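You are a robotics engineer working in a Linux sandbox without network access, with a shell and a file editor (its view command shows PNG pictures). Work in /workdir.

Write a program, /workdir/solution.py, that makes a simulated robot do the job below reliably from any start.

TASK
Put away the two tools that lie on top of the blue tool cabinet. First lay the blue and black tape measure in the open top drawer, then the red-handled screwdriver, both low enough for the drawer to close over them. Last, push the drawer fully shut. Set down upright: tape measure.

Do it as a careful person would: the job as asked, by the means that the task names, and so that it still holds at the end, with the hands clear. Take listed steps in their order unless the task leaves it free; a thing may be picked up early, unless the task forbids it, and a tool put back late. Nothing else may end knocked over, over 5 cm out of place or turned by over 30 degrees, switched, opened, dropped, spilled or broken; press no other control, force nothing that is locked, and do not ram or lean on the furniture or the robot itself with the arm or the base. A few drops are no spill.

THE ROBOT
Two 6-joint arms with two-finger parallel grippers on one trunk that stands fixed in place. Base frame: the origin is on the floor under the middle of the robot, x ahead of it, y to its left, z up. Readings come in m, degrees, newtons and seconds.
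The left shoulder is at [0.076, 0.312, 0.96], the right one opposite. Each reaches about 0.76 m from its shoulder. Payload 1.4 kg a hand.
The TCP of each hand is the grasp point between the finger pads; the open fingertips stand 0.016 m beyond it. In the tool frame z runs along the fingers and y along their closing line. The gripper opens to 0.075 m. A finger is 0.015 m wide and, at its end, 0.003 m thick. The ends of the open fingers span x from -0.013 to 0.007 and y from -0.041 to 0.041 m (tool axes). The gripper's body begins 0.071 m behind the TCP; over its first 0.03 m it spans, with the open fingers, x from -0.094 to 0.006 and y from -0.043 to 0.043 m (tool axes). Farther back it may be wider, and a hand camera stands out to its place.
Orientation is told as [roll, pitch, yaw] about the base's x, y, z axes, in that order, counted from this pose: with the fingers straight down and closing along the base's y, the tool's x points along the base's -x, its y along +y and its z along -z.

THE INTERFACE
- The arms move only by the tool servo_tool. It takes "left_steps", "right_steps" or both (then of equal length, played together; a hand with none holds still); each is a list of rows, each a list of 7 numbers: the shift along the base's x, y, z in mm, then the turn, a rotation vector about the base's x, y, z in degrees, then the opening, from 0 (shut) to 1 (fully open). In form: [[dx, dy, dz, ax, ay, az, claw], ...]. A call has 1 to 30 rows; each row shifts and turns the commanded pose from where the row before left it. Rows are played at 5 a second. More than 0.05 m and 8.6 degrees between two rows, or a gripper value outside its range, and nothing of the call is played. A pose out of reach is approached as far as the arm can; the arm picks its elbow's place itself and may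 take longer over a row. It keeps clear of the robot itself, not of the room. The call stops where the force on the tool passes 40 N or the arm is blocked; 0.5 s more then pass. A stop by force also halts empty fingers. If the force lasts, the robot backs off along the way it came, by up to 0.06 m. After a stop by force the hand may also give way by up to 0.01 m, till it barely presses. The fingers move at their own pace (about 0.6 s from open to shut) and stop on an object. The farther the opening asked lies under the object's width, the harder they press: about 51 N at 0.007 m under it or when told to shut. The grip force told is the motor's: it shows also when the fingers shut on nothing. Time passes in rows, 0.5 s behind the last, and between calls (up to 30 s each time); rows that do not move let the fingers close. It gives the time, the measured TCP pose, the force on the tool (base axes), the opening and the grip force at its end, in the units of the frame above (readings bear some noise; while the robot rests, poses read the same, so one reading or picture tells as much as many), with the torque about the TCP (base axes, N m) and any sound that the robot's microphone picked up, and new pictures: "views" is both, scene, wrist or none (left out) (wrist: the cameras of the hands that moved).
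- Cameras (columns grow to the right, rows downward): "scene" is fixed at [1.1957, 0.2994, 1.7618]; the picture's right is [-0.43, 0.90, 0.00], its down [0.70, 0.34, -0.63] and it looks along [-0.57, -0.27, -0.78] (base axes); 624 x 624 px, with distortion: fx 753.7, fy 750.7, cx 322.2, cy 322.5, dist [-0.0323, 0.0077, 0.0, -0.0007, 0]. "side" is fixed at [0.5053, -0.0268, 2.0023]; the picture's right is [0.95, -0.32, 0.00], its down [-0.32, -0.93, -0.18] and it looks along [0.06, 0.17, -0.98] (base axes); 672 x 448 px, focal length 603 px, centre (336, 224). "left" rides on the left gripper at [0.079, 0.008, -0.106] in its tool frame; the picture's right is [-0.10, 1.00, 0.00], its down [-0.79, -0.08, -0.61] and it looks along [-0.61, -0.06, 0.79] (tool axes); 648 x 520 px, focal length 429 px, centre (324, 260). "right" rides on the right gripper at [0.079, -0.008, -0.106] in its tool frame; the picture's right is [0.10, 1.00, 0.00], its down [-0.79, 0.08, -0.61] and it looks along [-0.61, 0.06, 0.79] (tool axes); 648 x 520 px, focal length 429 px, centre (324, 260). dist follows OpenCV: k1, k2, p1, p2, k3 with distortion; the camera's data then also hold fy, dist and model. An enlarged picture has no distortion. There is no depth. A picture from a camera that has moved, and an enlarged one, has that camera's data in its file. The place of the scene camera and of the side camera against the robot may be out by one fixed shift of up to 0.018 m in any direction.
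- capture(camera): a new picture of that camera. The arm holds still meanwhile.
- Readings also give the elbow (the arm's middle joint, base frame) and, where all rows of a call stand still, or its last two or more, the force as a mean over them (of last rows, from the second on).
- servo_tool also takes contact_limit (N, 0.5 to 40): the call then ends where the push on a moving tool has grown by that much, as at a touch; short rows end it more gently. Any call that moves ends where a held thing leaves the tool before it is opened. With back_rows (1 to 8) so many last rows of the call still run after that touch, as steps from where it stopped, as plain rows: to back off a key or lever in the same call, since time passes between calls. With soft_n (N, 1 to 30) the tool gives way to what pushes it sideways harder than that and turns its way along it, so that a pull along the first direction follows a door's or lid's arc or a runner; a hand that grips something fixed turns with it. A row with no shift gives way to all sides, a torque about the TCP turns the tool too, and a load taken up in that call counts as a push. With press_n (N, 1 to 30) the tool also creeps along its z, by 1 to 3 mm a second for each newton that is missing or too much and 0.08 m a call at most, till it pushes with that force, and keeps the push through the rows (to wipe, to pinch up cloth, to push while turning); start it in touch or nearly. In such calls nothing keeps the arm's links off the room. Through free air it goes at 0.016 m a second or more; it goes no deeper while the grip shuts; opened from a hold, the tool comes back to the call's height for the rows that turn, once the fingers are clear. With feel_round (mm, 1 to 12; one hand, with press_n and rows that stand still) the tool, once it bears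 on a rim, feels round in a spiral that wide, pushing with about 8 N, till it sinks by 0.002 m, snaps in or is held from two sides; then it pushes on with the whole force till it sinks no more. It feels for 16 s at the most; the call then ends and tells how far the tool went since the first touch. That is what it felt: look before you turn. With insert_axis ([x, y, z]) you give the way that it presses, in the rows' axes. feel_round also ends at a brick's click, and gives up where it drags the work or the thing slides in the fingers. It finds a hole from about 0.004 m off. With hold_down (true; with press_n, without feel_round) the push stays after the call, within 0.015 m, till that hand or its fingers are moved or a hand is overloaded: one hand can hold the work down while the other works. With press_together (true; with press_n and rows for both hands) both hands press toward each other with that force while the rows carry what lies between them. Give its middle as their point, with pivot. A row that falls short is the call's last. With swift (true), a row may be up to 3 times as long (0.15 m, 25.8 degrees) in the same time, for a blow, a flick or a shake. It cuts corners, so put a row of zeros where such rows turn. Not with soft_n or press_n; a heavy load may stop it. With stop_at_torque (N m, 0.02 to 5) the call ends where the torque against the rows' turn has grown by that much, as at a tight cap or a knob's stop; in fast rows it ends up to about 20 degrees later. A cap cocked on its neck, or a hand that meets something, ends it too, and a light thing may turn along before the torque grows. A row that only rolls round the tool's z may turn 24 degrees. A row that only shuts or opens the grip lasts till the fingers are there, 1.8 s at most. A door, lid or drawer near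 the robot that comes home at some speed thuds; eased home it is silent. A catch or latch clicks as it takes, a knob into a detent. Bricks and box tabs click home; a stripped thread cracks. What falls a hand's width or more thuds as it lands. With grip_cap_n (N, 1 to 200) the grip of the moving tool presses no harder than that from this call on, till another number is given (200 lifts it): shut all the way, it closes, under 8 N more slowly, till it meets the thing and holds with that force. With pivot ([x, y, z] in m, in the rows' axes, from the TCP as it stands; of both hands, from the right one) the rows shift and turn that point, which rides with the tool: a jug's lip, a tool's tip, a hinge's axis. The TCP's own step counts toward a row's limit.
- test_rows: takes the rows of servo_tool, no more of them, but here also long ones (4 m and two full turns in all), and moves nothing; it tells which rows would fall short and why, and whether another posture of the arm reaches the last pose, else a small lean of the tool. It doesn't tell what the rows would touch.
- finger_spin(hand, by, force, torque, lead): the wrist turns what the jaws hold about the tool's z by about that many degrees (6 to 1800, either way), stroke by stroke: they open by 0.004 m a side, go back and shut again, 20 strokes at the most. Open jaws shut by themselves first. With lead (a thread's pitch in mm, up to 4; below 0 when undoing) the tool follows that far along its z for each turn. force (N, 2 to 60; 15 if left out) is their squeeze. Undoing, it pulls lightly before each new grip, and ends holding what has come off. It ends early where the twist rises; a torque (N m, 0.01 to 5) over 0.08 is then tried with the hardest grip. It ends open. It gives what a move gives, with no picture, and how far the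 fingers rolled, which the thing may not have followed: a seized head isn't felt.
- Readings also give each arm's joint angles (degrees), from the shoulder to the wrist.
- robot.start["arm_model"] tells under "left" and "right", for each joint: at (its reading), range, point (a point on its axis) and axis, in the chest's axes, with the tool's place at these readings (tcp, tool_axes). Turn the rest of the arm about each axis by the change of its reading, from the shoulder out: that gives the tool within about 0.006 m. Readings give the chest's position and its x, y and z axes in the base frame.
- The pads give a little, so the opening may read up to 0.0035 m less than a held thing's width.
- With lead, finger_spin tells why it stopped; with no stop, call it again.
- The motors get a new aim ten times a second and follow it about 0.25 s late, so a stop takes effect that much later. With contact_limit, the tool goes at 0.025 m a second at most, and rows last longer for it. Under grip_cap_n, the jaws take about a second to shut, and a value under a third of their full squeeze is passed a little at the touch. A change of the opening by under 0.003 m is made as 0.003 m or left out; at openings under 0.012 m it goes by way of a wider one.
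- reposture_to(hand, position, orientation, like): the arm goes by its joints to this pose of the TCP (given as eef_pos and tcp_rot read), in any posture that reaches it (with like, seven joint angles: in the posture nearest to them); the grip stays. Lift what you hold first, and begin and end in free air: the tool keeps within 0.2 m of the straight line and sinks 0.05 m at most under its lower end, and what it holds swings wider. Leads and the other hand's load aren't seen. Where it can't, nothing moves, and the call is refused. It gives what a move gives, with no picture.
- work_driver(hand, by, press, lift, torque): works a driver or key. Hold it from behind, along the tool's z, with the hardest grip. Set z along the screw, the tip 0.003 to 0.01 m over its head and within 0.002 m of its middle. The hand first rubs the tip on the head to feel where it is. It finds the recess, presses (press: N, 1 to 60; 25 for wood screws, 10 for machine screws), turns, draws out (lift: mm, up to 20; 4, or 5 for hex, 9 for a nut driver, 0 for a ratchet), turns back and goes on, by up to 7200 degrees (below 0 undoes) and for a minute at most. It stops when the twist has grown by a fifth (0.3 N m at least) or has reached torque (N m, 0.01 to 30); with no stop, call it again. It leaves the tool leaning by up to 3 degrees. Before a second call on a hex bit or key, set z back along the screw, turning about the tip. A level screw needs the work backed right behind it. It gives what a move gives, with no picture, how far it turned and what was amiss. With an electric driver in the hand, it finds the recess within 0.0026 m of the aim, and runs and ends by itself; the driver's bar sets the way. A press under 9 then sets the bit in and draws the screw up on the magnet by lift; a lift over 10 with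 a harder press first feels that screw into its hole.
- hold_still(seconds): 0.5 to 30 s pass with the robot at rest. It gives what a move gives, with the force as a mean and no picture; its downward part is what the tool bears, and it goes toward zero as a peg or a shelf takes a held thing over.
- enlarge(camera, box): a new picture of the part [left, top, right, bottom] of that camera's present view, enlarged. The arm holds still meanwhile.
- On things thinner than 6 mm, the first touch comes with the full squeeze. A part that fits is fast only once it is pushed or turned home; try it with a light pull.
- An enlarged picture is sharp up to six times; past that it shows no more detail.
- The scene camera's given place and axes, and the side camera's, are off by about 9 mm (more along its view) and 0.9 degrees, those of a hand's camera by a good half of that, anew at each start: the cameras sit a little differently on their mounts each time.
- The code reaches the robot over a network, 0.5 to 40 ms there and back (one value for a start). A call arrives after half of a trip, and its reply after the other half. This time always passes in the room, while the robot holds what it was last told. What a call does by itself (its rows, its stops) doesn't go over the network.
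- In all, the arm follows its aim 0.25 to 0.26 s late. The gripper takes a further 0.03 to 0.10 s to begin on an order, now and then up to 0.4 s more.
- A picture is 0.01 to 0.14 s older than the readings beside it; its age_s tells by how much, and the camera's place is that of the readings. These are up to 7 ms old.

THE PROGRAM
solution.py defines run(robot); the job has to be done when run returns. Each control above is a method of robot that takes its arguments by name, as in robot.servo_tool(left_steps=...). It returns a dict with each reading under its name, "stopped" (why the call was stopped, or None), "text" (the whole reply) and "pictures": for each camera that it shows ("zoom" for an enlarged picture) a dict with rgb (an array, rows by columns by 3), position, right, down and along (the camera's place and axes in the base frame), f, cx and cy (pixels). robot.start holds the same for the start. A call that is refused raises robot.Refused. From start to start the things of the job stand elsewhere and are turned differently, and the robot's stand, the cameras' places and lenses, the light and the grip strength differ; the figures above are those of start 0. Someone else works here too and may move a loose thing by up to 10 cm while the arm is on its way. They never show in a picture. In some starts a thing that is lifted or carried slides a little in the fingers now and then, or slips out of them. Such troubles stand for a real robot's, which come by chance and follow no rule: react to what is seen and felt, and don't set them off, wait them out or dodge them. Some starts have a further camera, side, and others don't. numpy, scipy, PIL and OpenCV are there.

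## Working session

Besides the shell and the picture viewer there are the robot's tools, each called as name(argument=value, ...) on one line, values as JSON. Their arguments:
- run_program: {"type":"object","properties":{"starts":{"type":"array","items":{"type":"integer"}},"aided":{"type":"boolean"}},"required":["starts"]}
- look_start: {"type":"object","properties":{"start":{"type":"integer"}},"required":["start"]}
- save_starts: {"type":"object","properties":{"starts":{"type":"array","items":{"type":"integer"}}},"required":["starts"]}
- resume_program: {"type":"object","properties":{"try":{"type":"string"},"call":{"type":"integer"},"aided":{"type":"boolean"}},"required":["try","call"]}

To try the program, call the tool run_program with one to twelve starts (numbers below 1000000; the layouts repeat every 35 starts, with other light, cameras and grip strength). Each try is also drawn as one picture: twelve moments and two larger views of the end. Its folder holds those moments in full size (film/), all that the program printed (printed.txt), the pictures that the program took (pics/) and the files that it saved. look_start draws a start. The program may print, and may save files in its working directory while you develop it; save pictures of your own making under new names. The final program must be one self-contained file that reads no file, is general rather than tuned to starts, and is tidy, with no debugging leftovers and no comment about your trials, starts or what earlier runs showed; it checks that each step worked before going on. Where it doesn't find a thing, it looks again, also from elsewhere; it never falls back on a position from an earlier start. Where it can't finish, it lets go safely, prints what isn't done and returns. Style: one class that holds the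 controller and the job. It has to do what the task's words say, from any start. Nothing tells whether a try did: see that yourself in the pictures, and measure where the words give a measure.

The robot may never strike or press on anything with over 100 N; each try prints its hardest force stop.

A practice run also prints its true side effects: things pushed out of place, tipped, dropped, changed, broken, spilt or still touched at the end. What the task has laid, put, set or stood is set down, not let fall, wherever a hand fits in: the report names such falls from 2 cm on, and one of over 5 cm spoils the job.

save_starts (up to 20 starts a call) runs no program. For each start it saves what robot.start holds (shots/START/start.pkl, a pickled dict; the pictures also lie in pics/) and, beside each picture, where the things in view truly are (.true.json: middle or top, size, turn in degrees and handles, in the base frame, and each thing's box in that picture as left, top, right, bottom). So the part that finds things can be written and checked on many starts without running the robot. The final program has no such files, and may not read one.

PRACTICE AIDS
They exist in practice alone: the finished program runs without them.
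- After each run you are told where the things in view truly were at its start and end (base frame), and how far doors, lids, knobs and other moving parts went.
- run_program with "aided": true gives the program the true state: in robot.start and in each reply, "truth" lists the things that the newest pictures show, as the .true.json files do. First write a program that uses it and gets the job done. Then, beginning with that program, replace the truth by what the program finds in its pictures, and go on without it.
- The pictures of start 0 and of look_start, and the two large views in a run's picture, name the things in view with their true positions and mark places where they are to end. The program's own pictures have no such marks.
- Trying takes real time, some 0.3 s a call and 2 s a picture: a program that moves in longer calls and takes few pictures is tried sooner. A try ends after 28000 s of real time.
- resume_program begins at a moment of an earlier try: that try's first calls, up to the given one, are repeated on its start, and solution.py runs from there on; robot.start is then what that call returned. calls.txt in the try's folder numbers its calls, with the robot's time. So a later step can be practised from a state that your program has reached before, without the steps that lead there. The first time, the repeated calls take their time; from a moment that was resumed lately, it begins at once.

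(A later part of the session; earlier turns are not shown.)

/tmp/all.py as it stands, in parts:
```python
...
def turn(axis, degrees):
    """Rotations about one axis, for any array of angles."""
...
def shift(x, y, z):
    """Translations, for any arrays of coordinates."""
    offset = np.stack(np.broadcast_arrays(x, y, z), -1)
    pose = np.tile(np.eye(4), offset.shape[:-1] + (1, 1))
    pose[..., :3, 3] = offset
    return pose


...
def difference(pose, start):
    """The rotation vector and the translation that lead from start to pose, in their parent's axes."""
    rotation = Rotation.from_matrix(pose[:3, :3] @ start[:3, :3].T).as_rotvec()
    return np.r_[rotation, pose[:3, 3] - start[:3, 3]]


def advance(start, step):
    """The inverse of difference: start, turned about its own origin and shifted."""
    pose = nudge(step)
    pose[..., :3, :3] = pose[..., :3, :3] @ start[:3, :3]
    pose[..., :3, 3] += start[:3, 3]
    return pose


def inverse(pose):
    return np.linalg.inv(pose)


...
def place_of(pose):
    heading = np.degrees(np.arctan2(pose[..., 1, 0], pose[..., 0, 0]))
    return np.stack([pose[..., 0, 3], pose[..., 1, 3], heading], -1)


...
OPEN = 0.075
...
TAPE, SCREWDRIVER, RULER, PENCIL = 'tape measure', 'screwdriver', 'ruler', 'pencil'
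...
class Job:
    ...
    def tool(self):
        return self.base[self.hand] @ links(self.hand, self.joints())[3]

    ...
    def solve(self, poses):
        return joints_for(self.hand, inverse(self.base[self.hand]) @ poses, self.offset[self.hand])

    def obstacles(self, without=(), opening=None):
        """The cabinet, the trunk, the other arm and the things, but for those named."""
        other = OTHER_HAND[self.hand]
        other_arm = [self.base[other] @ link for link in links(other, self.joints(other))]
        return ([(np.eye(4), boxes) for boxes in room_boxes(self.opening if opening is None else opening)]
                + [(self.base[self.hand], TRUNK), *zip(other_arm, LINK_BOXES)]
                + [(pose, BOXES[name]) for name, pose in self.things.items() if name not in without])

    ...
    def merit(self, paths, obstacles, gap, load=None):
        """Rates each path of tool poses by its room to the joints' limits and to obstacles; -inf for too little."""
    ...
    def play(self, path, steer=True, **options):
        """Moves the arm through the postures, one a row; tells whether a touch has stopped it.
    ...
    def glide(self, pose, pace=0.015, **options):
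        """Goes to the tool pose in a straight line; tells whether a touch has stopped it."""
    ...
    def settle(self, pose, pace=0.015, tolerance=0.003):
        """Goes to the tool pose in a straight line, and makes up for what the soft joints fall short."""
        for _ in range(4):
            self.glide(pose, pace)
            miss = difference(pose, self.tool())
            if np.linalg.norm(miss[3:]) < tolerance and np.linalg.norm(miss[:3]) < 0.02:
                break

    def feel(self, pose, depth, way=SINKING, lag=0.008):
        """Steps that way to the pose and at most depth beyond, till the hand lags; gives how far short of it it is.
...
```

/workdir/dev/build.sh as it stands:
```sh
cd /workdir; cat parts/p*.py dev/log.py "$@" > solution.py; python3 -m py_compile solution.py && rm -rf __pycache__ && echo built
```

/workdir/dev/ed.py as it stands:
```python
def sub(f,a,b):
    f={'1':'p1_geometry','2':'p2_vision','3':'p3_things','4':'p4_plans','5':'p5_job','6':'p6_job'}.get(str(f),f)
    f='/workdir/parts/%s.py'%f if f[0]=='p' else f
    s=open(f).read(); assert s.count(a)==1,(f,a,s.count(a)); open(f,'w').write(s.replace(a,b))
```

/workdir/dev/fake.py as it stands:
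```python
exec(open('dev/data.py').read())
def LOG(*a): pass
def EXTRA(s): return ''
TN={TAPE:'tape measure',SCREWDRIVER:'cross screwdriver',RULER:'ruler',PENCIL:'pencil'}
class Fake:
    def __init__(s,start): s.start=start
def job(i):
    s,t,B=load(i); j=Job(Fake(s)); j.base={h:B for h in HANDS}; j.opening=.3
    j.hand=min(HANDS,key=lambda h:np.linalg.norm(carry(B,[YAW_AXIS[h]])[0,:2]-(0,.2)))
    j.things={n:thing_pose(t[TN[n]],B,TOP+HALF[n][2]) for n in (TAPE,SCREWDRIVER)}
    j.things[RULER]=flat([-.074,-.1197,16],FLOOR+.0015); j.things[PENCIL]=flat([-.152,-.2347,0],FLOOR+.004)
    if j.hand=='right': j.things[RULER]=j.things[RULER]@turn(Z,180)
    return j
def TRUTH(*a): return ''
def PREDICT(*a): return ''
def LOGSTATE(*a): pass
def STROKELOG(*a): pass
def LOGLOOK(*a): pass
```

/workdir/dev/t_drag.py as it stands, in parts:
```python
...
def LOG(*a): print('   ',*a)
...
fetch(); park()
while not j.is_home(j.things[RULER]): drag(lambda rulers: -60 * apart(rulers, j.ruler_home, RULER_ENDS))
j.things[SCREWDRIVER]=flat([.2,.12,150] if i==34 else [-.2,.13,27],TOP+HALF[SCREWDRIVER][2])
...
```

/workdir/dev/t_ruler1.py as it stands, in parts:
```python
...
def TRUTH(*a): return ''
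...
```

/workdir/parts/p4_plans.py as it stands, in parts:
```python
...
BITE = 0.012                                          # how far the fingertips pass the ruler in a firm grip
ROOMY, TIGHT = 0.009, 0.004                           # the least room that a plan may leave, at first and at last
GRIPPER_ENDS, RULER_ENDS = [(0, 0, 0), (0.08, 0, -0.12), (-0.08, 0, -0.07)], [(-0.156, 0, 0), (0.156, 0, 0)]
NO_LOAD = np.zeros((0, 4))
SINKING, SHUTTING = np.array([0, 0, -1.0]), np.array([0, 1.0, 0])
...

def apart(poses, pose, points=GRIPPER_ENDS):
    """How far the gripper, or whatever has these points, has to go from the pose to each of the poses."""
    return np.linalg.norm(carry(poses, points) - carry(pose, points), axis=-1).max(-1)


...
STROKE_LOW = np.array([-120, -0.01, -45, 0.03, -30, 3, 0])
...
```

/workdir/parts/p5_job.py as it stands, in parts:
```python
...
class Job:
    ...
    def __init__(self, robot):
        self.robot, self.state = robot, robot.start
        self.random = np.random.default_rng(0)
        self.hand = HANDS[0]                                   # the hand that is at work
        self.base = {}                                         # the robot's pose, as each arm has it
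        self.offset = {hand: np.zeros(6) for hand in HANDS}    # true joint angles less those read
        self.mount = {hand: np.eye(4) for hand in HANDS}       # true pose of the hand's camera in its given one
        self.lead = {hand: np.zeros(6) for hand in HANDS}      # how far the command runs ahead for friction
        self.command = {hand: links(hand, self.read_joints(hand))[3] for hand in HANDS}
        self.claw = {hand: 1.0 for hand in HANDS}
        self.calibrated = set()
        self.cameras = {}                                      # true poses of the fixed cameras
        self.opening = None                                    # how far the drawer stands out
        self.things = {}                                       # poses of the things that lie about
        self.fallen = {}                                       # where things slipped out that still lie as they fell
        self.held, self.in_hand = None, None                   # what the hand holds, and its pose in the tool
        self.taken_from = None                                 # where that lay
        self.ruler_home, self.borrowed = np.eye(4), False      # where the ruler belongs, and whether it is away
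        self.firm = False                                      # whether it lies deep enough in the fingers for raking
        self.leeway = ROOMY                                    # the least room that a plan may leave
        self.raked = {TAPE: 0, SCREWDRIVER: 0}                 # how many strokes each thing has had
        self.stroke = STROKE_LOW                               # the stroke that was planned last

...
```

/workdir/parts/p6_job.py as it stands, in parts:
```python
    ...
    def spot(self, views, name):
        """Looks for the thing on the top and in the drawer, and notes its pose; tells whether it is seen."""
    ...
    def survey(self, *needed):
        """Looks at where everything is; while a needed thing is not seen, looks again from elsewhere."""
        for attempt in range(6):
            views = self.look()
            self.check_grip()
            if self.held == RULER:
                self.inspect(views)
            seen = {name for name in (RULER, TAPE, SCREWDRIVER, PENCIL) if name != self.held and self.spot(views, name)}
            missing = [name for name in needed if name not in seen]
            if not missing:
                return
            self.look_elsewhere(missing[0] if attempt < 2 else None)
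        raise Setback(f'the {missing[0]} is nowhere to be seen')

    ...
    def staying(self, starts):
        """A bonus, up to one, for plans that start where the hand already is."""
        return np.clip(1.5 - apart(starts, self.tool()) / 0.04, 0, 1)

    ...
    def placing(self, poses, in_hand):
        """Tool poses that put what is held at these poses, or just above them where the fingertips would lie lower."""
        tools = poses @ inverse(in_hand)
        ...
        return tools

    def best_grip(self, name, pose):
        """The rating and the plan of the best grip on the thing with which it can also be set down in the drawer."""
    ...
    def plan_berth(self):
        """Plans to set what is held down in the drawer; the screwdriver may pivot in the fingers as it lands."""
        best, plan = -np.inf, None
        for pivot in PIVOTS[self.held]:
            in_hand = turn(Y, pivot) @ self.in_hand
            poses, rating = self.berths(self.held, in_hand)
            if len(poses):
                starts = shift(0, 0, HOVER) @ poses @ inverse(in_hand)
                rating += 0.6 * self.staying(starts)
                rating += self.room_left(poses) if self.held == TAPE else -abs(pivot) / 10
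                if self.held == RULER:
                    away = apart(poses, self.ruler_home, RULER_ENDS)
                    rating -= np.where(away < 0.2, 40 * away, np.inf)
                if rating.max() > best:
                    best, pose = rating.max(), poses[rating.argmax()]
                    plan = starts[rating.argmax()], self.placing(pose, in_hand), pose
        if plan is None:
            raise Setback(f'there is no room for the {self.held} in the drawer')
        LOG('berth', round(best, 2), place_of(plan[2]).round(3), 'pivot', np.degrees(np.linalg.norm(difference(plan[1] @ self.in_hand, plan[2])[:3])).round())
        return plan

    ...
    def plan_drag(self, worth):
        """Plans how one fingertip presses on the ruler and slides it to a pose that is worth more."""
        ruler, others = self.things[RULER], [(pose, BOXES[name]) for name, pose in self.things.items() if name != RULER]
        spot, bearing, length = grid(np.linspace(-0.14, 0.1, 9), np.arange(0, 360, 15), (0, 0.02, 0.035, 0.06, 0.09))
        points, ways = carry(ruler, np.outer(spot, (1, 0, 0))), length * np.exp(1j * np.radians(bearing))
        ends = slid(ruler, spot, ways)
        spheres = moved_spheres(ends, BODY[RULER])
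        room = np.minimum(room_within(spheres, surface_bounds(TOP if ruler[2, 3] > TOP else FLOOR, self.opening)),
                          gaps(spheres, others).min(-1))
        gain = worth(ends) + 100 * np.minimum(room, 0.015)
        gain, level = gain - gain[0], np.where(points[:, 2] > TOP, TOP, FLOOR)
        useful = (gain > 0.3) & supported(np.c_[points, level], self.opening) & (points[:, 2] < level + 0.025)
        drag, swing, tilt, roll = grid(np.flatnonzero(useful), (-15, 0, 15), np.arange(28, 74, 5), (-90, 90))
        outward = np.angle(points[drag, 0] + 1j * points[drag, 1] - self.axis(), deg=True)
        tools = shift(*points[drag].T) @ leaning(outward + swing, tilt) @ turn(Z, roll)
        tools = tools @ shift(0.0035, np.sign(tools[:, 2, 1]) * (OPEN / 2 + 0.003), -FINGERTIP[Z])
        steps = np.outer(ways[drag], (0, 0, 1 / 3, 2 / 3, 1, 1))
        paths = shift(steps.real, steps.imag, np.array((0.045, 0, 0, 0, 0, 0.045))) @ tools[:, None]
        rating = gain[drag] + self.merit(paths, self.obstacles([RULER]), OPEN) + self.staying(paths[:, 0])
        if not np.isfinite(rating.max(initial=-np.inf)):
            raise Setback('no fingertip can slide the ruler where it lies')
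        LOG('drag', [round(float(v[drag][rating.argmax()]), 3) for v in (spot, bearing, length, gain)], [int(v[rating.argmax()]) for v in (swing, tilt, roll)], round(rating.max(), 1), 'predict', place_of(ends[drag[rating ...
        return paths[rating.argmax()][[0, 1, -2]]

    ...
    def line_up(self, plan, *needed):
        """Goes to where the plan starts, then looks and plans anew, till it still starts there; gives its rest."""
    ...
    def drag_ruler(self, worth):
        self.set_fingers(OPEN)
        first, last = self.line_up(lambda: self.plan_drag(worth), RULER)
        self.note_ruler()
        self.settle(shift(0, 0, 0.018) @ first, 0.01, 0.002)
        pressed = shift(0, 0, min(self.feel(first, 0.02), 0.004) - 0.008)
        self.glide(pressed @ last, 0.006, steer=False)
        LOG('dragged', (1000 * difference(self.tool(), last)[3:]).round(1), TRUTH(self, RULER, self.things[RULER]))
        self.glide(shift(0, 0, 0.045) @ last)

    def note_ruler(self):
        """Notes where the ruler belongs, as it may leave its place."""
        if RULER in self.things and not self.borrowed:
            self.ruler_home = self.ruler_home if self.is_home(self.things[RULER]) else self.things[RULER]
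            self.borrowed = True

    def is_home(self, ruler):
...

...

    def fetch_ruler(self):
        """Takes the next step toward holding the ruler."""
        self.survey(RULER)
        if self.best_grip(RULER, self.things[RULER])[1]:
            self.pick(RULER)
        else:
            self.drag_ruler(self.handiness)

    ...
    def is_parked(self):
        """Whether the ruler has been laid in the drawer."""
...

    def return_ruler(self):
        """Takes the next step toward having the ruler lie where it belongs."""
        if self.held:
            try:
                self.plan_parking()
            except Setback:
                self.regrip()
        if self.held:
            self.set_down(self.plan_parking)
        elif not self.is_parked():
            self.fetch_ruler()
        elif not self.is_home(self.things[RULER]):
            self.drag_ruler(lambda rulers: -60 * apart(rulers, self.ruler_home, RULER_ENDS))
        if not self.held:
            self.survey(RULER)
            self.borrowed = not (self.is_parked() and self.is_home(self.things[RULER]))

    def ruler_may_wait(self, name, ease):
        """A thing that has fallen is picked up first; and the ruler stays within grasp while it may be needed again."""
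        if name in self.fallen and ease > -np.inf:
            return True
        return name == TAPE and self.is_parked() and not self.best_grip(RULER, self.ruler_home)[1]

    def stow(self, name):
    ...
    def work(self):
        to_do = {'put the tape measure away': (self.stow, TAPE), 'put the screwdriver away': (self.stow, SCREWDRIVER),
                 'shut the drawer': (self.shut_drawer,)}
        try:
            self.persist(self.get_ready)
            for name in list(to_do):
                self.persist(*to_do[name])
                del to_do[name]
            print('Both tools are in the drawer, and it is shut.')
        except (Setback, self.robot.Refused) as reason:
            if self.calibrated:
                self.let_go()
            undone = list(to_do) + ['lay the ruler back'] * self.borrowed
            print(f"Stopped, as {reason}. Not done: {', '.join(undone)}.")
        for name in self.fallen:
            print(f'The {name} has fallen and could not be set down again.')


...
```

```bash
cd /workdir; export OMP_NUM_THREADS=1 OPENBLAS_NUM_THREADS=1
python3 - <<'E'
exec(open('/workdir/dev/ed.py').read())
sub(6,'''        first, last = self.line_up(lambda: self.plan_drag(worth), RULER)
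        self.note_ruler()
        self.settle(shift(0, 0, 0.018) @ first, 0.01, 0.002)
        pressed = shift(0, 0, min(self.feel(first, 0.02), 0.004) - 0.008)
        self.glide(pressed @ last, 0.006, steer=False)
        LOG('dragged', (1000 * difference(self.tool(), last)[3:]).round(1), TRUTH(self, RULER, self.things[RULER]))
        self.glide(shift(0, 0, 0.045) @ last)
''','''        first, last = self.line_up(lambda: self.plan_drag(worth), RULER)
        self.note_ruler()
        step = difference(last, first)
        shares = np.linspace(0, 1, int(np.linalg.norm(step) / 0.006) + 2)
        pressed = shift(0, 0, -PRESS) @ advance(first, np.outer(shares, step))
        self.settle(shift(0, 0, 0.018) @ first, 0.01, 0.002)
        self.glide(pressed[0], 0.005, steer=False)
        self.play(self.solve(pressed[1:])[0], steer=False)
        LOG('dragged', (1000 * difference(self.tool(), last)[3:]).round(1), TRUTH(self, RULER, self.things[RULER]))
        del self.things[RULER]
        self.glide(shift(0, 0, 0.045) @ last)
''')
sub(4,"ROOMY, TIGHT = ","PRESS = 0.014                                         # how far the command lies below a fingertip that presses\nROOMY, TIGHT = ")
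sub(6,'''        rating = gain[drag] + self.merit(paths, self.obstacles([RULER]), OPEN) + self.staying(paths[:, 0])
''','''        rating = (gain[drag] + self.merit(paths, self.obstacles([RULER]), OPEN) + self.staying(paths[:, 0])
                  + self.random.uniform(0, 0.3, len(drag)) - (spot[drag] < -0.12))
        rating[self.solve(shift(0, 0, -PRESS) @ paths[:, [1, -2]])[1].min(1) < 1] = -np.inf
''')
sub(6,'''            in_hand = turn(Y, pivot) @ self.in_hand
            poses, rating''','''            in_hand = inverse(self.placing(np.eye(4), turn(Y, pivot) @ self.in_hand))
            poses, rating''')
sub(6,"plan = starts[rating.argmax()], self.placing(pose, in_hand), pose","plan = starts[rating.argmax()], pose @ inverse(in_hand), pose")
E
python3 dev/t_drag.py 34; python3 dev/t_drag.py 30; bash dev/build.sh
```

```text
    drag [-0.11, 345.0, 0.09, 2.505] [-15, 68, 90] 4.8 predict [   0.009   -0.129 -173.706]
  -> [   0.009   -0.129 -173.706] 1.9s
    drag [-0.05, 0.0, 0.06, 10.98] [-15, 63, 90] 14.2 predict [   0.069   -0.128 -174.625]
  -> [   0.069   -0.128 -174.625] 3.3s
grip -0.4058553683757782
    berth -3.54 [  0.06   -0.102 180.   ] pivot 0.0
parked [  0.06   -0.102 180.   ]
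tape grip 1.5733629155930013 50.00000000000001 0.07849645614624023
    berth 9.75 [   0.21    -0.207 -170.   ] pivot 0.0
grip -0.8417834746837616
    berth -3.54 [  0.06   -0.102 180.   ] pivot 0.0
parked [  0.06   -0.102 180.   ]
    drag [-0.11, 180.0, 0.09, 4.095] [-15, 58, 90] 6.6 predict [ -0.03   -0.102 180.   ]
  -> [ -0.03   -0.102 180.   ] 0.6s
    drag [-0.08, 225.0, 0.02, 0.537] [-15, 73, 90] 3.5 predict [ -0.044  -0.112 177.343]
  -> [ -0.044  -0.112 177.343] 0.2s
screwdriver grip 1.9045434621026083 45.00000000000001 0.10135602951049805
    berth 3.58 [  0.165  -0.102 180.   ] pivot 0.0
grip -2.420497328829999
parked [-0.087 -0.128  7.   ]
tape grip 0.8390233026941658 55.00000000000001 0.062378644943237305
    berth 6.53 [-0.21  -0.192 10.   ] pivot 0.0
    drag [-0.11, 90.0, 0.02, 7.008] [0, 43, -90] 10.0 predict [-0.087 -0.116  2.843]
  -> [-0.087 -0.116  2.843] 3.9s
grip -1.5261368104317823
    berth -0.08 [-0.075 -0.117  0.   ] pivot 0.0
parked [-0.075 -0.117  0.   ]
screwdriver grip 1.6624791385713684 50.00000000000001 0.07586455345153809
    berth 3.11 [-0.15  -0.072  0.   ] pivot 0.0
built
```

```bash
cd /workdir; export OMP_NUM_THREADS=1 OPENBLAS_NUM_THREADS=1
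python3 - <<'E'
exec(open('/workdir/dev/ed.py').read())
sub(4,'''def apart(poses, pose, points=GRIPPER_ENDS):
    """How far the gripper, or whatever has these points, has to go from the pose to each of the poses."""
''','''def apart(poses, pose):
    """How far the gripper has to go from the pose to each of the poses."""
    points = [(0, 0, 0), (0.08, 0, -0.12), (-0.08, 0, -0.07)]
''')
sub(4,"""GRIPPER_ENDS, RULER_ENDS = [(0, 0, 0), (0.08, 0, -0.12), (-0.08, 0, -0.07)], [(-0.156, 0, 0), (0.156, 0, 0)]
""","")
sub(6,'''                if self.held == RULER:
                    away = apart(poses, self.ruler_home, RULER_ENDS)
                    rating -= np.where(away < 0.2, 40 * away, np.inf)
''','''                if self.held == RULER:
                    rating += np.where(self.tidiness(poses) > -15, self.tidiness(poses), -np.inf)
''')
sub(6,'''    def fetch_ruler(self):''','''    def tidiness(self, rulers):
        """Rates poses of the ruler by how near they are to where it belongs."""
        x, y, heading = place_of(inverse(self.ruler_home) @ rulers).T
        return -60 * np.hypot(x, y) - np.abs(heading) / 6

    def fetch_ruler(self):''')
sub(6,'''            self.drag_ruler(lambda rulers: -60 * apart(rulers, self.ruler_home, RULER_ENDS))
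        if not self.held:
            self.survey(RULER)
            self.borrowed = not (self.is_parked() and self.is_home(self.things[RULER]))
''','''            self.slides += 1
            self.drag_ruler(self.tidiness)
        if not self.held:
            self.survey(RULER)
            self.borrowed = not self.is_back()
''')
sub(6,"        elif not self.is_home(self.things[RULER]):\n            self.slides","        elif not self.is_back():\n            self.slides")
sub(6,'''    def return_ruler(self):''','''    def is_back(self):
        return self.is_parked() and self.is_home(self.things[RULER])

    def return_ruler(self):''')
sub(6,'''        """A thing that has fallen is picked up first; and the ruler stays within grasp while it may be needed again."""
        if name in self.fallen and ease > -np.inf:
            return True
        return name == TAPE and self.is_parked() and not self.best_grip(RULER, self.ruler_home)[1]
''','''        """Whether the thing goes first: as it has fallen, or the ruler will not slide home, or is needed again."""
        if name in self.fallen and ease > -np.inf:
            return True
        return self.is_parked() and (self.slides > 6 or name == TAPE and not self.best_grip(RULER, self.ruler_home)[1])
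''')
sub(5,"        self.stroke = STROKE_LOW  ","        self.slides = 0                                        # how often it has been tried to slide the ruler home\n        self.stroke = STROKE_LOW  ")
sub(6,'''            undone = list(to_do) + ['lay the ruler back'] * self.borrowed
            print(f"Stopped, as {reason}. Not done: {', '.join(undone)}.")
''','''            print(f"Stopped, as {reason}. Not done: {', '.join(to_do)}.")
        if self.borrowed and not self.is_back():
            print('The ruler is not back in its place.')
''')
E
sed -i 's/drag(lambda rulers: -60 \* apart(rulers, j.ruler_home, RULER_ENDS))/drag(j.tidiness)/' dev/t_drag.py
python3 dev/t_drag.py 34; python3 dev/t_drag.py 30; bash dev/build.sh
```

```text
    drag [-0.11, 345.0, 0.09, 2.505] [-15, 68, 90] 4.8 predict [   0.009   -0.129 -173.706]
  -> [   0.009   -0.129 -173.706] 1.9s
    drag [-0.05, 0.0, 0.06, 10.98] [-15, 63, 90] 14.2 predict [   0.069   -0.128 -174.625]
  -> [   0.069   -0.128 -174.625] 3.1s
grip -0.4058553683757782
    berth -7.3 [   0.06    -0.117 -170.   ] pivot 0.0
parked [   0.06    -0.117 -170.   ]
tape grip 1.5733629155930013 50.00000000000001 0.06674790382385254
    berth 9.44 [   0.21    -0.222 -170.   ] pivot 0.0
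grip -1.3932993242511298
    berth -7.3 [   0.06    -0.117 -170.   ] pivot 0.0
parked [   0.06    -0.117 -170.   ]
    drag [-0.11, 180.0, 0.09, 5.88] [-15, 58, 90] 8.2 predict [  -0.029   -0.123 -166.728]
  -> [  -0.029   -0.123 -166.728] 0.5s
    drag [-0.08, 180.0, 0.035, 2.317] [-15, 73, 90] 5.0 predict [  -0.063   -0.125 -165.218]
  -> [  -0.063   -0.125 -165.218] 0.1s
screwdriver grip 1.9045434621026083 45.00000000000001 0.09135890007019043
    berth 3.58 [  0.165  -0.117 180.   ] pivot 0.0
grip -2.420497328829999
parked [-0.087 -0.128  7.   ]
tape grip 0.8390233026941658 55.00000000000001 0.048757314682006836
    berth 6.53 [-0.21  -0.192 10.   ] pivot 0.0
    drag [-0.11, 90.0, 0.02, 7.008] [0, 43, -90] 10.0 predict [-0.087 -0.116  2.843]
  -> [-0.087 -0.116  2.843] 3.8s
grip -1.5261368104317823
    berth -1.15 [-0.075 -0.117  0.   ] pivot 0.0
parked [-0.075 -0.117  0.   ]
screwdriver grip 1.6624791385713684 50.00000000000001 0.0701301097869873
    berth 3.11 [-0.15  -0.072  0.   ] pivot 0.0
built
```

run_program(starts=[65,69,100,104,135,139], aided=true)

```text
start 65: the program ran to its end; ended at 293 s after 252 calls; force stops 0; side effects: none; picture: runs/033_start65/film.png
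truly, at the start (base frame, m): tape measure middle [0.61, 0.063, 0.993], turned -67.0 degrees; top tool cabinet drawer inside top [0.672, -0.247, 0.852], turned -45.0 degrees; cross screwdriver middle [0.727, 0.059, 0.975], turned 122.0 degrees; top tool cabinet drawer middle [0.609, -0.31, 0.872], slid to 0.3 (shut 0.0, open 0.375); pencil middle [0.454, -0.251, 0.856], turned -45.0 degrees; ruler middle [0.59, -0.224, 0.854], turned -29.0 degrees; hex key middle [0.623, -0.051, 0.855], turned -40.0 degrees
truly, at the end (base frame, m): tape measure middle [0.762, 0.11, 0.886], turned -36.0 degrees; cross screwdriver middle [0.717, -0.002, 0.867], turned -44.0 degrees; top tool cabinet drawer middle [0.821, -0.098, 0.872], slid to -0.0 (shut 0.0, open 0.375); pencil middle [0.667, -0.037, 0.856], turned -45.0 degrees; ruler middle [0.811, -0.014, 0.854], turned -30.0 degrees; second tool cabinet drawer middle [0.821, -0.098, 0.779], slid to 0.0 (shut 0.0, open 0.375); hex key middle [0.836, 0.162, 0.855], turned -40.0 degrees
truly, parts that move: top tool cabinet drawer slides from 0 (shut) to 375 (open) mm: 300 at the start, -0 to 300 on the way, -0 at the end; second tool cabinet drawer slides from 0 (shut) to 375 (open) mm: 0 at the start, 0 to 0 on the way, 0 at the end; third tool cabinet drawer slides from 0 (shut) to 375 (open) mm: 0 at the start, 0 to 0 on the way, 0 at the end; fourth tool cabinet drawer slides from 0 (shut) to 375 (open) mm: 0 at the start, 0 to 0 on the way, 0 at the end
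Both tools are in the drawer, and it is shut.

start 69: the program ran to its end; ended at 687 s after 561 calls; force stops 0; side effects: none; picture: runs/033_start69/film.png
truly, at the start (base frame, m): tape measure middle [0.76, -0.022, 0.993], turned 36.0 degrees; top tool cabinet drawer inside top [0.672, 0.176, 0.852], turned -135.0 degrees; cross screwdriver middle [0.721, 0.03, 0.975], turned -142.0 degrees; top tool cabinet drawer middle [0.609, 0.24, 0.872], slid to 0.3 (shut 0.0, open 0.375); pencil middle [0.668, 0.395, 0.856], turned -135.0 degrees; ruler middle [0.695, 0.259, 0.854], turned -119.0 degrees
truly, at the end (base frame, m): tape measure middle [0.649, -0.112, 0.886], turned 47.0 degrees; cross screwdriver middle [0.76, -0.124, 0.868], turned 45.0 degrees; top tool cabinet drawer middle [0.821, 0.027, 0.872], slid to -0.0 (shut 0.0, open 0.375); second tool cabinet drawer middle [0.821, 0.027, 0.779], slid to 0.0 (shut 0.0, open 0.375); ruler middle [0.886, 0.015, 0.854], turned -125.0 degrees; pencil middle [0.881, 0.182, 0.856], turned -135.0 degrees
truly, parts that move: top tool cabinet drawer slides from 0 (shut) to 375 (open) mm: 300 at the start, -0 to 300.2 on the way, -0 at the end; second tool cabinet drawer slides from 0 (shut) to 375 (open) mm: 0 at the start, 0 to 0 on the way, 0 at the end; third tool cabinet drawer slides from 0 (shut) to 375 (open) mm: 0 at the start, 0 to 0 on the way, 0 at the end; fourth tool cabinet drawer slides from 0 (shut) to 375 (open) mm: 0 at the start, 0 to 0 on the way, 0 at the end
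Trying again, as the ruler cannot be grasped where it lies.
Both tools are in the drawer, and it is shut.

start 100: the program ran to its end; ended at 583 s after 453 calls; force stops 0; side effects: none; picture: runs/033_start100/film.png
truly, at the start (base frame, m): tape measure middle [0.61, 0.063, 0.993], turned -67.0 degrees; top tool cabinet drawer inside top [0.672, -0.247, 0.852], turned -45.0 degrees; cross screwdriver middle [0.727, 0.059, 0.975], turned 122.0 degrees; top tool cabinet drawer middle [0.609, -0.31, 0.872], slid to 0.3 (shut 0.0, open 0.375); pencil middle [0.454, -0.251, 0.856], turned -45.0 degrees; ruler middle [0.59, -0.224, 0.854], turned -29.0 degrees
truly, at the end (base frame, m): tape measure middle [0.61, 0.063, 0.993], turned -67.0 degrees; top tool cabinet drawer inside top [0.672, -0.247, 0.852], turned -45.0 degrees; cross screwdriver middle [0.727, 0.059, 0.975], turned 122.0 degrees; top tool cabinet drawer middle [0.609, -0.31, 0.872], slid to 0.3 (shut 0.0, open 0.375); pencil middle [0.454, -0.251, 0.856], turned -45.0 degrees; ruler middle [0.59, -0.224, 0.854], turned -29.0 degrees
truly, parts that move: top tool cabinet drawer slides from 0 (shut) to 375 (open) mm: 300 at the start, 300 to 300 on the way, 300 at the end; second tool cabinet drawer slides from 0 (shut) to 375 (open) mm: 0 at the start, 0 to 0 on the way, 0 at the end
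Trying again, as things keep changing their places.
Trying again, as things keep changing their places.
Trying again, as things keep changing their places.
Trying again, as things keep changing their places.
Trying again, as things keep changing their places.
Trying again, as things keep changing their places.
Trying again, as things keep changing their places.
Stopped, as things keep changing their places. Not done: put the tape measure away, put the screwdriver away, shut the drawer.

start 104: the program ran to its end; ended at 657 s after 548 calls; force stops 0; side effects: none; picture: runs/033_start104/film.png
truly, at the start (base frame, m): tape measure middle [0.76, -0.022, 0.993], turned 36.0 degrees; top tool cabinet drawer inside top [0.672, 0.176, 0.852], turned -135.0 degrees; cross screwdriver middle [0.721, 0.03, 0.975], turned -142.0 degrees; top tool cabinet drawer middle [0.609, 0.24, 0.872], slid to 0.3 (shut 0.0, open 0.375); pencil middle [0.668, 0.395, 0.856], turned -135.0 degrees; ruler middle [0.695, 0.259, 0.854], turned -119.0 degrees
truly, at the end (base frame, m): tape measure middle [0.637, -0.082, 0.886], turned 57.0 degrees; cross screwdriver middle [0.756, -0.132, 0.868], turned 43.0 degrees; top tool cabinet drawer middle [0.821, 0.027, 0.872], slid to 0.0 (shut 0.0, open 0.375); second tool cabinet drawer middle [0.821, 0.027, 0.779], slid to 0.0 (shut 0.0, open 0.375); ruler middle [0.888, 0.012, 0.854], turned -125.0 degrees; pencil middle [0.882, 0.181, 0.856], turned -135.0 degrees; third tool cabinet drawer middle [0.821, 0.027, 0.685], slid to 0.0 (shut 0.0, open 0.375)
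truly, parts that move: top tool cabinet drawer slides from 0 (shut) to 375 (open) mm: 300 at the start, -0 to 300.2 on the way, 0 at the end; fourth tool cabinet drawer slides from 0 (shut) to 375 (open) mm: 0 at the start, 0 to 0 on the way, 0 at the end; second tool cabinet drawer slides from 0 (shut) to 375 (open) mm: 0 at the start, 0 to 0 on the way, 0 at the end; third tool cabinet drawer slides from 0 (shut) to 375 (open) mm: 0 at the start, 0 to 0 on the way, 0 at the end
Trying again, as the ruler cannot be grasped where it lies.
Both tools are in the drawer, and it is shut.

start 135: the program ran to its end; ended at 348 s after 287 calls; force stops 0; side effects: none; picture: runs/033_start135/film.png
truly, at the start (base frame, m): tape measure middle [0.61, 0.063, 0.993], turned -67.0 degrees; top tool cabinet drawer inside top [0.672, -0.247, 0.852], turned -45.0 degrees; cross screwdriver middle [0.727, 0.059, 0.975], turned 122.0 degrees; top tool cabinet drawer middle [0.609, -0.31, 0.872], slid to 0.3 (shut 0.0, open 0.375); pencil middle [0.454, -0.251, 0.856], turned -45.0 degrees; ruler middle [0.59, -0.224, 0.854], turned -29.0 degrees; hex key middle [0.623, -0.051, 0.855], turned -40.0 degrees
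truly, at the end (base frame, m): tape measure middle [0.747, 0.124, 0.886], turned -36.0 degrees; cross screwdriver middle [0.676, -0.041, 0.863], turned -53.0 degrees; top tool cabinet drawer middle [0.821, -0.098, 0.872], slid to -0.0 (shut 0.0, open 0.375); pencil middle [0.663, -0.053, 0.856], turned -46.0 degrees; ruler middle [0.803, -0.01, 0.854], turned -34.0 degrees; second tool cabinet drawer middle [0.821, -0.098, 0.779], slid to 0.0 (shut 0.0, open 0.375)
truly, parts that move: top tool cabinet drawer slides from 0 (shut) to 375 (open) mm: 300 at the start, -0 to 301.6 on the way, -0 at the end; second tool cabinet drawer slides from 0 (shut) to 375 (open) mm: 0 at the start, 0 to 0 on the way, 0 at the end; third tool cabinet drawer slides from 0 (shut) to 375 (open) mm: 0 at the start, 0 to 0 on the way, 0 at the end; fourth tool cabinet drawer slides from 0 (shut) to 375 (open) mm: 0 at the start, 0 to 0 on the way, 0 at the end
Both tools are in the drawer, and it is shut.

start 139: the program ran to its end; ended at 373 s after 313 calls; force stops 0; side effects: ruler tipped; ruler was pushed out of place; picture: runs/033_start139/film.png
truly, at the start (base frame, m): tape measure middle [0.76, -0.022, 0.993], turned 36.0 degrees; top tool cabinet drawer inside top [0.672, 0.176, 0.852], turned -135.0 degrees; cross screwdriver middle [0.721, 0.03, 0.975], turned -142.0 degrees; top tool cabinet drawer middle [0.609, 0.24, 0.872], slid to 0.3 (shut 0.0, open 0.375); pencil middle [0.668, 0.395, 0.856], turned -135.0 degrees; ruler middle [0.695, 0.259, 0.854], turned -119.0 degrees
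truly, at the end (base frame, m): tape measure middle [0.76, -0.022, 0.993], turned 36.0 degrees; top tool cabinet drawer inside top [0.673, 0.176, 0.852], turned -135.0 degrees; cross screwdriver middle [0.721, 0.03, 0.975], turned -142.0 degrees; top tool cabinet drawer middle [0.609, 0.24, 0.872], slid to 0.2999 (shut 0.0, open 0.375); pencil middle [0.668, 0.395, 0.856], turned -135.0 degrees; ruler middle [0.548, 0.146, 0.869], turned -125.0 degrees
truly, parts that move: top tool cabinet drawer slides from 0 (shut) to 375 (open) mm: 300 at the start, 299.9 to 300 on the way, 299.9 at the end; second tool cabinet drawer slides from 0 (shut) to 375 (open) mm: 0 at the start, 0 to 0 on the way, 0 at the end; third tool cabinet drawer slides from 0 (shut) to 375 (open) mm: 0 at the start, 0 to 0 on the way, 0 at the end; fourth tool cabinet drawer slides from 0 (shut) to 375 (open) mm: 0 at the start, 0 to 0 on the way, 0 at the end
Trying again, as the ruler has slipped out of the fingers.
Trying again, as the ruler is nowhere to be seen.
Trying again, as the ruler is nowhere to be seen.
Trying again, as the ruler is nowhere to be seen.
Trying again, as the ruler is nowhere to be seen.
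Trying again, as the ruler is nowhere to be seen.
Trying again, as the ruler is nowhere to be seen.
Stopped, as the ruler is nowhere to be seen. Not done: put the tape measure away, put the screwdriver away, shut the drawer.
The ruler is not back in its place.
The ruler has fallen and could not be set down again.
```

```bash
cd /workdir; python3 dev/show.py 033_start100 2 30 110 | cut -c1-200 | grep -v "pencil\|spot sd\|spot ruler\|looknr" | head -50; python3 dev/show.py 033_start139 1 | cut -c1-220 | grep -v "spot sd\|spot tape" | head -60
```

```text
runs/033_start100
 play 12 tcp [-0.5411 -0.0298 1.2367] err [0.3 -0.1 -0.6] F [3.2, -2.3, 5.7] gap 0.0749 32s
32 calib [48 -7 63 78 119 -29] 0.95 266
 play 25 tcp [-0.4919 0.032 1.1997] err [0.8 2.9 -3.1] F [1.8, -0.4, 3.6] gap 0.0749 38s
38 calib [1 0 72 69 56 70] 0.99 269
 play 27 tcp [-0.4362 0.2004 1.1105] err [-0.1 -2.5 7.2] F [-4.3, -0.5, -1.3] gap 0.0749 45s
45 calib [-1 17 71 51 55 -92] 0.8 167
45 adjust [0.99 0.92 0.93 0.97 0.97 0.97 0.73] [0.9 -0.3 0.3 8.8 -7.8 4.2 0 0.1 1.1 0.2 0.4 -0.3 -0.1 0.3 0.2 2.4 -2 -7.9 3]
45 look 0.72 151 [-0.3 0.1 0 0.4 -0.5 0.2]
45 spot tape True 416 0.68 [-0.265 0.097 -22.53 0.96 0 -0] TRUE [-0.263 0.094 0.993] yaw -22 tilt 1 f0.9600 | e [-2 2 1] yaw -1
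45 stow tape True False 0.94
 fingers 0.075 0.0749 0.2 48s
 play 11 tcp [-0.3216 0.1132 1.0343] err [3 0.7 0.8] F [7.4, -1.0, 3.7] gap 0.0749 52s
 play 1 tcp [-0.326 0.1114 1.0225] err [-1.4 -1.1 -11.1] F [-1.5, -0.7, -1.7] gap 0.0749 52s
 play 1 tcp [-0.3254 0.1133 1.0333] err [-0.8 0.8 -0.2] F [2.8, -0.7, -1.3] gap 0.0749 53s
53 look 0.67 155 [-0.3 0.3 0 -0.6 -0.8 -0.8]
53 spot tape False 213 0.34 [-0.266 0.094 -18.137 0.96 0 -0] TRUE [-0.263 0.094 0.993] yaw -22 tilt 1 f0.9600 | e [-3 0 1] yaw 4
 play 26 tcp [-0.2844 -0.0732 1.1729] err [0 -0.3 5.8] F [-5.1, 7.2, -6.7] gap 0.0749 61s
61 look 0.95 147 [0 0.1 0 2.2 0.6 -2]
61 spot tape True 1277 0.91 [-0.263 0.093 -21.928 0.96 0 -0] TRUE [-0.263 0.094 0.993] yaw -22 tilt 1 f0.9600 | e [0 -1 0] yaw 0
 play 25 tcp [-0.3232 0.1094 1.0281] err [-1 0.8 -5.4] F [-3.5, 0.6, -1.6] gap 0.0749 68s
 play 1 tcp [-0.3222 0.1076 1.0355] err [0.1 -1 2] F [-9.7, 0.9, -5.0] gap 0.0749 69s
69 look 0.62 139 [-0.2 0.3 0 -0.4 -0.6 -0.5]
69 spot tape False 240 0.34 [-0.263 0.092 -22.405 0.96 0 0] TRUE [-0.263 0.094 0.993] yaw -22 tilt 1 f0.9600 | e [0 -3 0] yaw -0
 play 19 tcp [-0.5441 0.0507 1.2477] err [0 0 3] F [1.6, -1.6, 4.2] gap 0.0749 75s
75 look 0.98 268 [0 -0.1 0 -0.5 0.1 -0.3]
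75 spot tape True 762 0.72 [-0.265 0.094 -23.571 0.96 0 -0] TRUE [-0.263 0.094 0.993] yaw -22 tilt 1 f0.9600 | e [-2 -1 1] yaw -2
 play 19 tcp [-0.323 0.1127 1.0374] err [1.3 2 3.9] F [-11.3, 0.4, -5.7] gap 0.0749 81s
 play 1 tcp [-0.3253 0.1099 1.0304] err [-1 -0.7 -3.1] F [5.9, -0.8, 2.7] gap 0.0749 82s
82 look 0.62 141 [-0.3 0.2 0 -0.7 -1.4 -0.2]
82 spot tape False 271 0.36 [-0.266 0.093 -22.639 0.96 0 -0] TRUE [-0.263 0.094 0.993] yaw -22 tilt 1 f0.9600 | e [-3 -1 1] yaw -1
 play 21 tcp [-0.3453 -0.0167 1.2098] err [-1 -0.8 4.7] F [-0.2, 1.4, -3.0] gap 0.0749 88s
88 look 0.91 167 [0 0.2 0 1.8 0.2 -1.4]
88 spot tape True 896 0.7 [-0.265 0.093 -22.949 0.96 0 -0] TRUE [-0.263 0.094 0.993] yaw -22 tilt 1 f0.9600 | e [-2 -1 1] yaw -1
 play 21 tcp [-0.3237 0.1095 1.0319] err [0.6 0 -1.6] F [2.3, -1.0, 3.3] gap 0.0749 94s
 play 1 tcp [-0.3244 0.1096 1.0289] err [-0.2 0.1 -4.6] F [2.5, -0.9, 1.0] gap 0.0749 95s
95 look 0.63 145 [-0.3 0.3 -0.1 -0.5 -1.3 -0.6]
95 spot tape False 267 0.35 [-0.265 0.093 -23.129 0.96 0 -0] TRUE [-0.263 0.094 0.993] yaw -22 tilt 1 f0.9600 | e [-2 -2 1] yaw -1
 play 22 tcp [-0.44 -0.1808 1.218] err [0.4 0 -0.4] F [2.4, -0.8, 3.0] gap 0.0749 102s
102 look 0.97 247 [0.1 0 0.1 0.6 0.2 -0.2]
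102 spot tape True 1001 0.87 [-0.261 0.094 -18.845 0.96 0 0] TRUE [-0.263 0.094 0.993] yaw -22 tilt 1 f0.9600 | e [2 0 1] yaw 3
 play 25 tcp [-0.3217 0.1059 1.0357] err [-0.4 -0.7 2.2] F [1.2, 0.0, 2.4] gap 0.0749 109s
 play 1 tcp [-0.3215 0.1074 1.0358] err [-0.2 0.8 2.3] F [3.2, -1.1, 2.2] gap 0.0749 110s
110 look 0.63 153 [-0.3 0.3 0 -0.3 -1.4 -0]
110 spot tape False 294 0.38 [-0.263 0.092 -22.374 0.96 0 -0] TRUE [-0.263 0.094 0.993] yaw -22 tilt 1 f0.9600 | e [0 -2 1] yaw -0
runs/033_start139
0 cabinet 0.2990000000000002 [(0.98), (0.98)]
40 adjust [0.97 0.96 0.95 0.97 0.95 0.97 0.97] [1 0.4 0.4 8 1.2 7.5 0 0.5 0.5 -1.5 1.2 -1.2 0 0.2 0.1 1 -4.8 3.2 1.3]
40 spot ruler True 6957 0.72 [-0.071 -0.119 -164.791 0.852 0 -0] TRUE [-0.075 -0.123 0.854] yaw 16 tilt 0 f0.8520 | e [4 4 -1] yaw -1
40 stow tape True False -inf
45 drag [-0.11, 345.0, 0.09, 2.514] [-15, 68, 90] 4.4 predict [0.012 -0.125 -174.291]
53 drag [-0.11, 0.0, 0.09, 2.601] [-15, 68, 90] 5.4 predict [0.014 -0.11 -169.332]
66 dragged [-6.4 1 2.5] TRUE [0.006 -0.123 0.854] yaw 15 tilt 0 f0.8520 | e [-80 3 -1] yaw 1
67 spot ruler True 8578 0.73 [0.007 -0.118 -164.492 0.852 0 -0] TRUE [0.006 -0.123 0.854] yaw 15 tilt 0 f0.8520 | e [0 5 -1] yaw 1
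67 stow tape True False -inf
72 drag [-0.11, 330.0, 0.09, 10.688] [-15, 63, -90] 13.6 predict [0.081 -0.139 -177.934]
82 drag [-0.11, 330.0, 0.09, 10.647] [-15, 58, -90] 14.7 predict [0.082 -0.142 -178.476]
96 dragged [-9.4 1.7 -0.2] TRUE [0.073 -0.162 0.854] yaw 15 tilt 0 f0.8520 | e [-66 40 -1] yaw -0
98 spot ruler True 9403 0.59 [0.077 -0.161 -165.005 0.852 0 -0] TRUE [0.074 -0.162 0.854] yaw 15 tilt 0 f0.8520 | e [3 2 -0] yaw -0
98 stow tape True False -inf
114 touch 0.0019 lag 0.0092 [-1.7 1 1.9]
115 picked ruler TRUE [0.073 -0.161 0.854] yaw 15 tilt 0 f0.8520 | e [-2 -1 4] yaw -0
 play 9 tcp [0.2113 -0.1231 1.0291] err [-2.2 1.8 7.8] F [-1.1, 0.1, 0.2] gap 0.0 119s stopped in row 9 (right hand): the held thing left the tool
119 SETBACK the ruler has slipped out of the fingers
119 spot ruler False 103 0.42 [-0.035 0.094 -165.562 0.858 17.799 0.675] TRUE [0.109 -0.147 0.869] yaw 10 tilt 90 f0.8520 | e [-144 241 38] yaw 4
119 stow tape True False -inf
152 SETBACK the ruler is nowhere to be seen
152 stow tape True False -inf
187 SETBACK the ruler is nowhere to be seen
187 stow tape True False -inf
222 SETBACK the ruler is nowhere to be seen
222 stow tape True False -inf
258 SETBACK the ruler is nowhere to be seen
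258 stow tape True False -inf
293 SETBACK the ruler is nowhere to be seen
293 stow tape True False -inf
329 SETBACK the ruler is nowhere to be seen
329 stow tape True False -inf
372 SETBACK the ruler is nowhere to be seen
```

View /workdir/runs/033_start139/film.png

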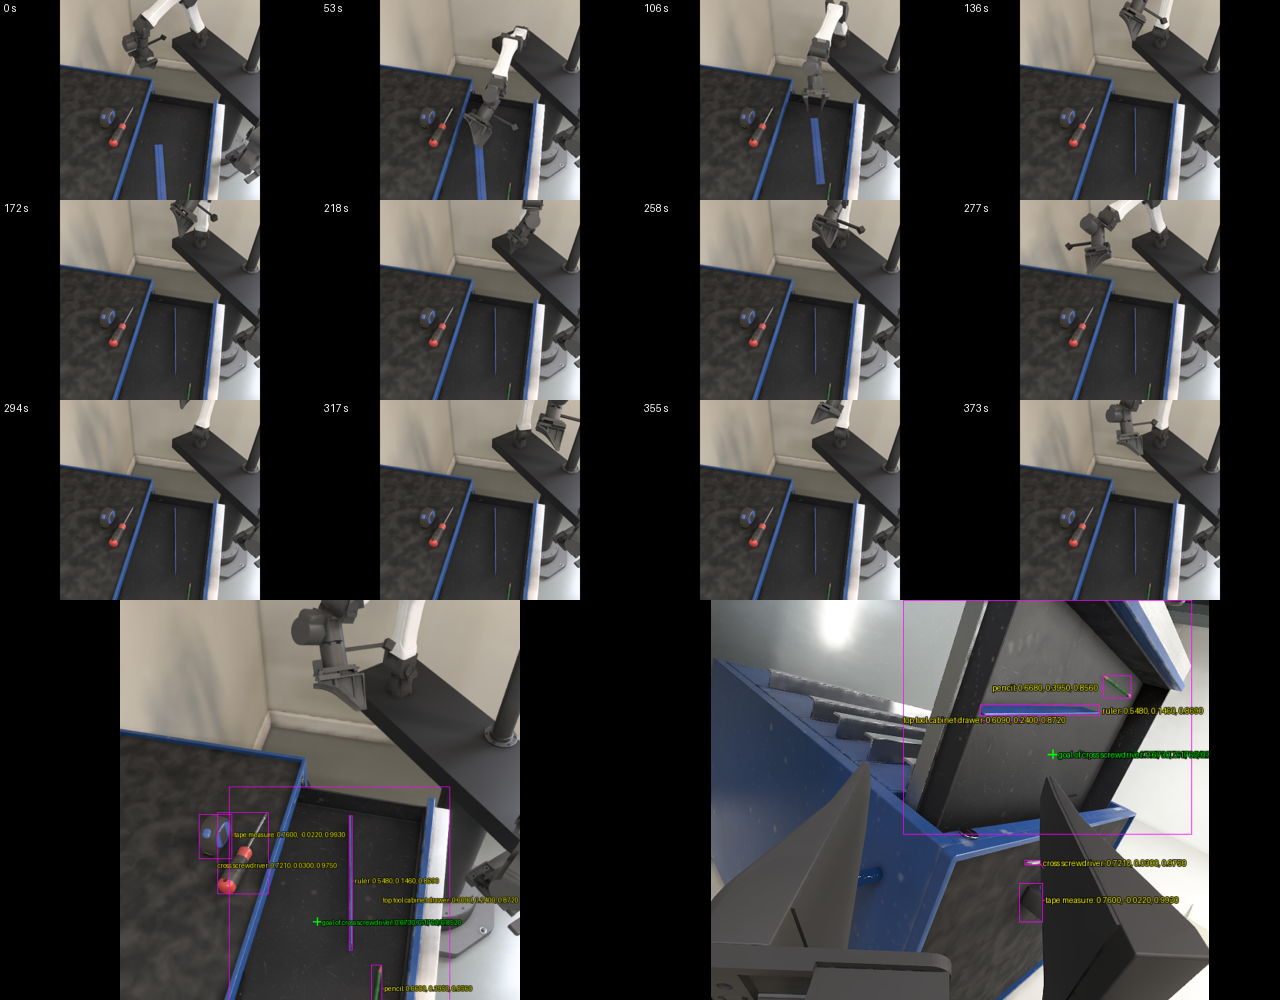

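```bash
cd /workdir; ls runs/033_start100/pics | head -40; python3 - <<'E'
from PIL import Image
import glob
fs=sorted(glob.glob('/workdir/runs/033_start100/pics/*.png'))
print(len(fs)); 
sel=fs[16:19]
print(sel)
ims=[Image.open(f).convert('RGB') for f in sel]
W=sum(i.width for i in ims); H=max(i.height for i in ims); m=Image.new('RGB',(W,H)); x=0
for i in ims: m.paste(i,(x,0)); x+=i.width
m.save('/tmp/m.png')
E
python3 dev/show.py 033_start69 0 | grep -B8 -A6 SETBACK | cut -c1-170;  python3 dev/show.py 033_start104 0 | grep -B8 -A6 SETBACK | cut -c1-170; grep -h dragged runs/033_start{65,69,104,135}/log.txt | cut -c1-150
```

```text
000_left.json
000_left.png
000_right.json
000_right.png
000_scene.json
000_scene.png
000_side.json
000_side.png
001_scene.json
001_scene.png
002_side.json
002_side.png
005_left.json
005_left.png
007_left.json
007_left.png
010_left.json
010_left.png
012_left.json
012_left.png
015_left.json
015_left.png
017_left.json
017_left.png
020_left.json
020_left.png
023_left.json
023_left.png
024_scene.json
024_scene.png
025_side.json
025_side.png
026_left.json
026_left.png
032_scene.json
032_scene.png
033_side.json
033_side.png
034_left.json
034_left.png
318
['/workdir/runs/033_start100/pics/026_left.png', '/workdir/runs/033_start100/pics/032_scene.png', '/workdir/runs/033_start100/pics/033_side.png']
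336 picked tape TRUE [0.26 0.154 0.993] yaw 159 tilt 1 f0.9600 | e [4 -2 -1] yaw -2
340 berth 8.72 [0.225 -0.211 180] pivot 0.0
 level True
346 berth 9.28 [0.225 -0.196 180] pivot 0.0
361 touch -0.0009 lag 0.0134 [-3.4 0.3 -0.9]
366 spot tape True 484 0.72 [0.222 -0.194 -177.594 0.852 0 -0]  e [2 3 -1] yaw 0
366 stow tape False True 2.18
366 stow sd True False -inf
374 SETBACK the ruler cannot be grasped where it lies
374 stow sd True False -inf
379 drag [-0.02, 15.0, 0.02, 9.327] [-15, 58, 90] 12.6 predict [0.077 -0.119 -169.708]
388 drag [0.01, 30.0, 0.02, 9.54] [-15, 68, 90] 13.5 predict [0.075 -0.11 -170.497]
401 dragged [-5.3 -0.9 2.6] TRUE [0.069 -0.116 0.854] yaw 10 tilt 0 f0.8520 | e [-11 -4 -1] yaw -0
402 spot ruler True 5137 0.68 [0.074 -0.111 -170.957 0.852 0 0]  e [5 5 -1] yaw -1
402 stow sd True False -inf
307 picked tape TRUE [0.247 0.13 0.993] yaw 171 tilt 1 f0.9600 | e [-3 3 3] yaw -2
310 berth 7.13 [0.225 -0.209 180] pivot 0.0
 level True
316 berth 9.75 [0.21 -0.224 -170] pivot 0.0
332 touch 0.0033 lag 0.0118 [-3.5 -1.7 3.3]
337 spot tape True 690 0.87 [0.207 -0.225 -160.728 0.852 0 0]  e [0 1 -1] yaw 6
337 stow tape False True 1.61
337 stow sd True False -inf
345 SETBACK the ruler cannot be grasped where it lies
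345 stow sd True False -inf
350 drag [-0.05, 300.0, 0.035, 10.03] [-15, 53, 90] 12.9 predict [0.072 -0.146 -174.104]
359 drag [-0.05, 300.0, 0.035, 9.915] [-15, 53, 90] 13.9 predict [0.072 -0.147 -174.153]
370 dragged [-9.6 2.6 2.2] TRUE [0.067 -0.147 0.854] yaw 10 tilt 0 f0.8520 | e [-12 26 -0] yaw 0
371 spot ruler True 8338 0.75 [0.061 -0.15 -170.127 0.852 0 -0]  e [-7 -2 -0] yaw -0
371 stow sd True False -inf
dragged [-6.1  0.5  1.7] TRUE [ 0.006 -0.143  0.854] yaw 15 tilt 0 foot 0.8520 | err mm [-81.  24.  -0.] yaw 0
dragged [-6.7  0.7  1.4] TRUE [ 0.057 -0.156  0.854] yaw 15 tilt 0 foot 0.8520 | err mm [-48.  14.  -1.] yaw 0
dragged [-7.2  0.2  1.7] TRUE [ 0.068 -0.159  0.854] yaw 15 tilt 0 foot 0.8520 | err mm [-12.   7.  -0.] yaw 0
dragged [-5.3 -0.9  2.6] TRUE [ 0.069 -0.116  0.854] yaw 10 tilt 0 foot 0.8520 | err mm [-11.  -4.  -1.] yaw -0
dragged [-5.2 -0.2  2.1] TRUE [-0.037 -0.118  0.854] yaw 10 tilt 0 foot 0.8520 | err mm [96.  0. -0.] yaw -1
dragged [-7.  -0.8  0.3] TRUE [ 0.008 -0.126  0.854] yaw 16 tilt 0 foot 0.8520 | err mm [-86.   2.  -1.] yaw -1
dragged [-6.9  2.   0.2] TRUE [ 0.081 -0.167  0.854] yaw 15 tilt 0 foot 0.8520 | err mm [-79.  41.  -0.] yaw 1
dragged [-9.6  2.6  2.2] TRUE [ 0.067 -0.147  0.854] yaw 10 tilt 0 foot 0.8520 | err mm [-12.  26.  -0.] yaw 0
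dragged [-3.7  1.   0.9] TRUE [-0.034 -0.116  0.854] yaw 10 tilt 0 foot 0.8520 | err mm [90. -4. -1.] yaw 0
```

```bash
cd /workdir; python3 - <<'E'
from PIL import Image
d='/workdir/runs/033_start100/pics/'
ims=[Image.open(d+f).convert('RGB') for f in ('032_scene.png','034_left.png')]
W=sum(i.width for i in ims); H=max(i.height for i in ims); m=Image.new('RGB',(W,H)); x=0
for i in ims: m.paste(i,(x,0)); x+=i.width
m.save('/tmp/m.png')
E
```

```text
(no output)
```

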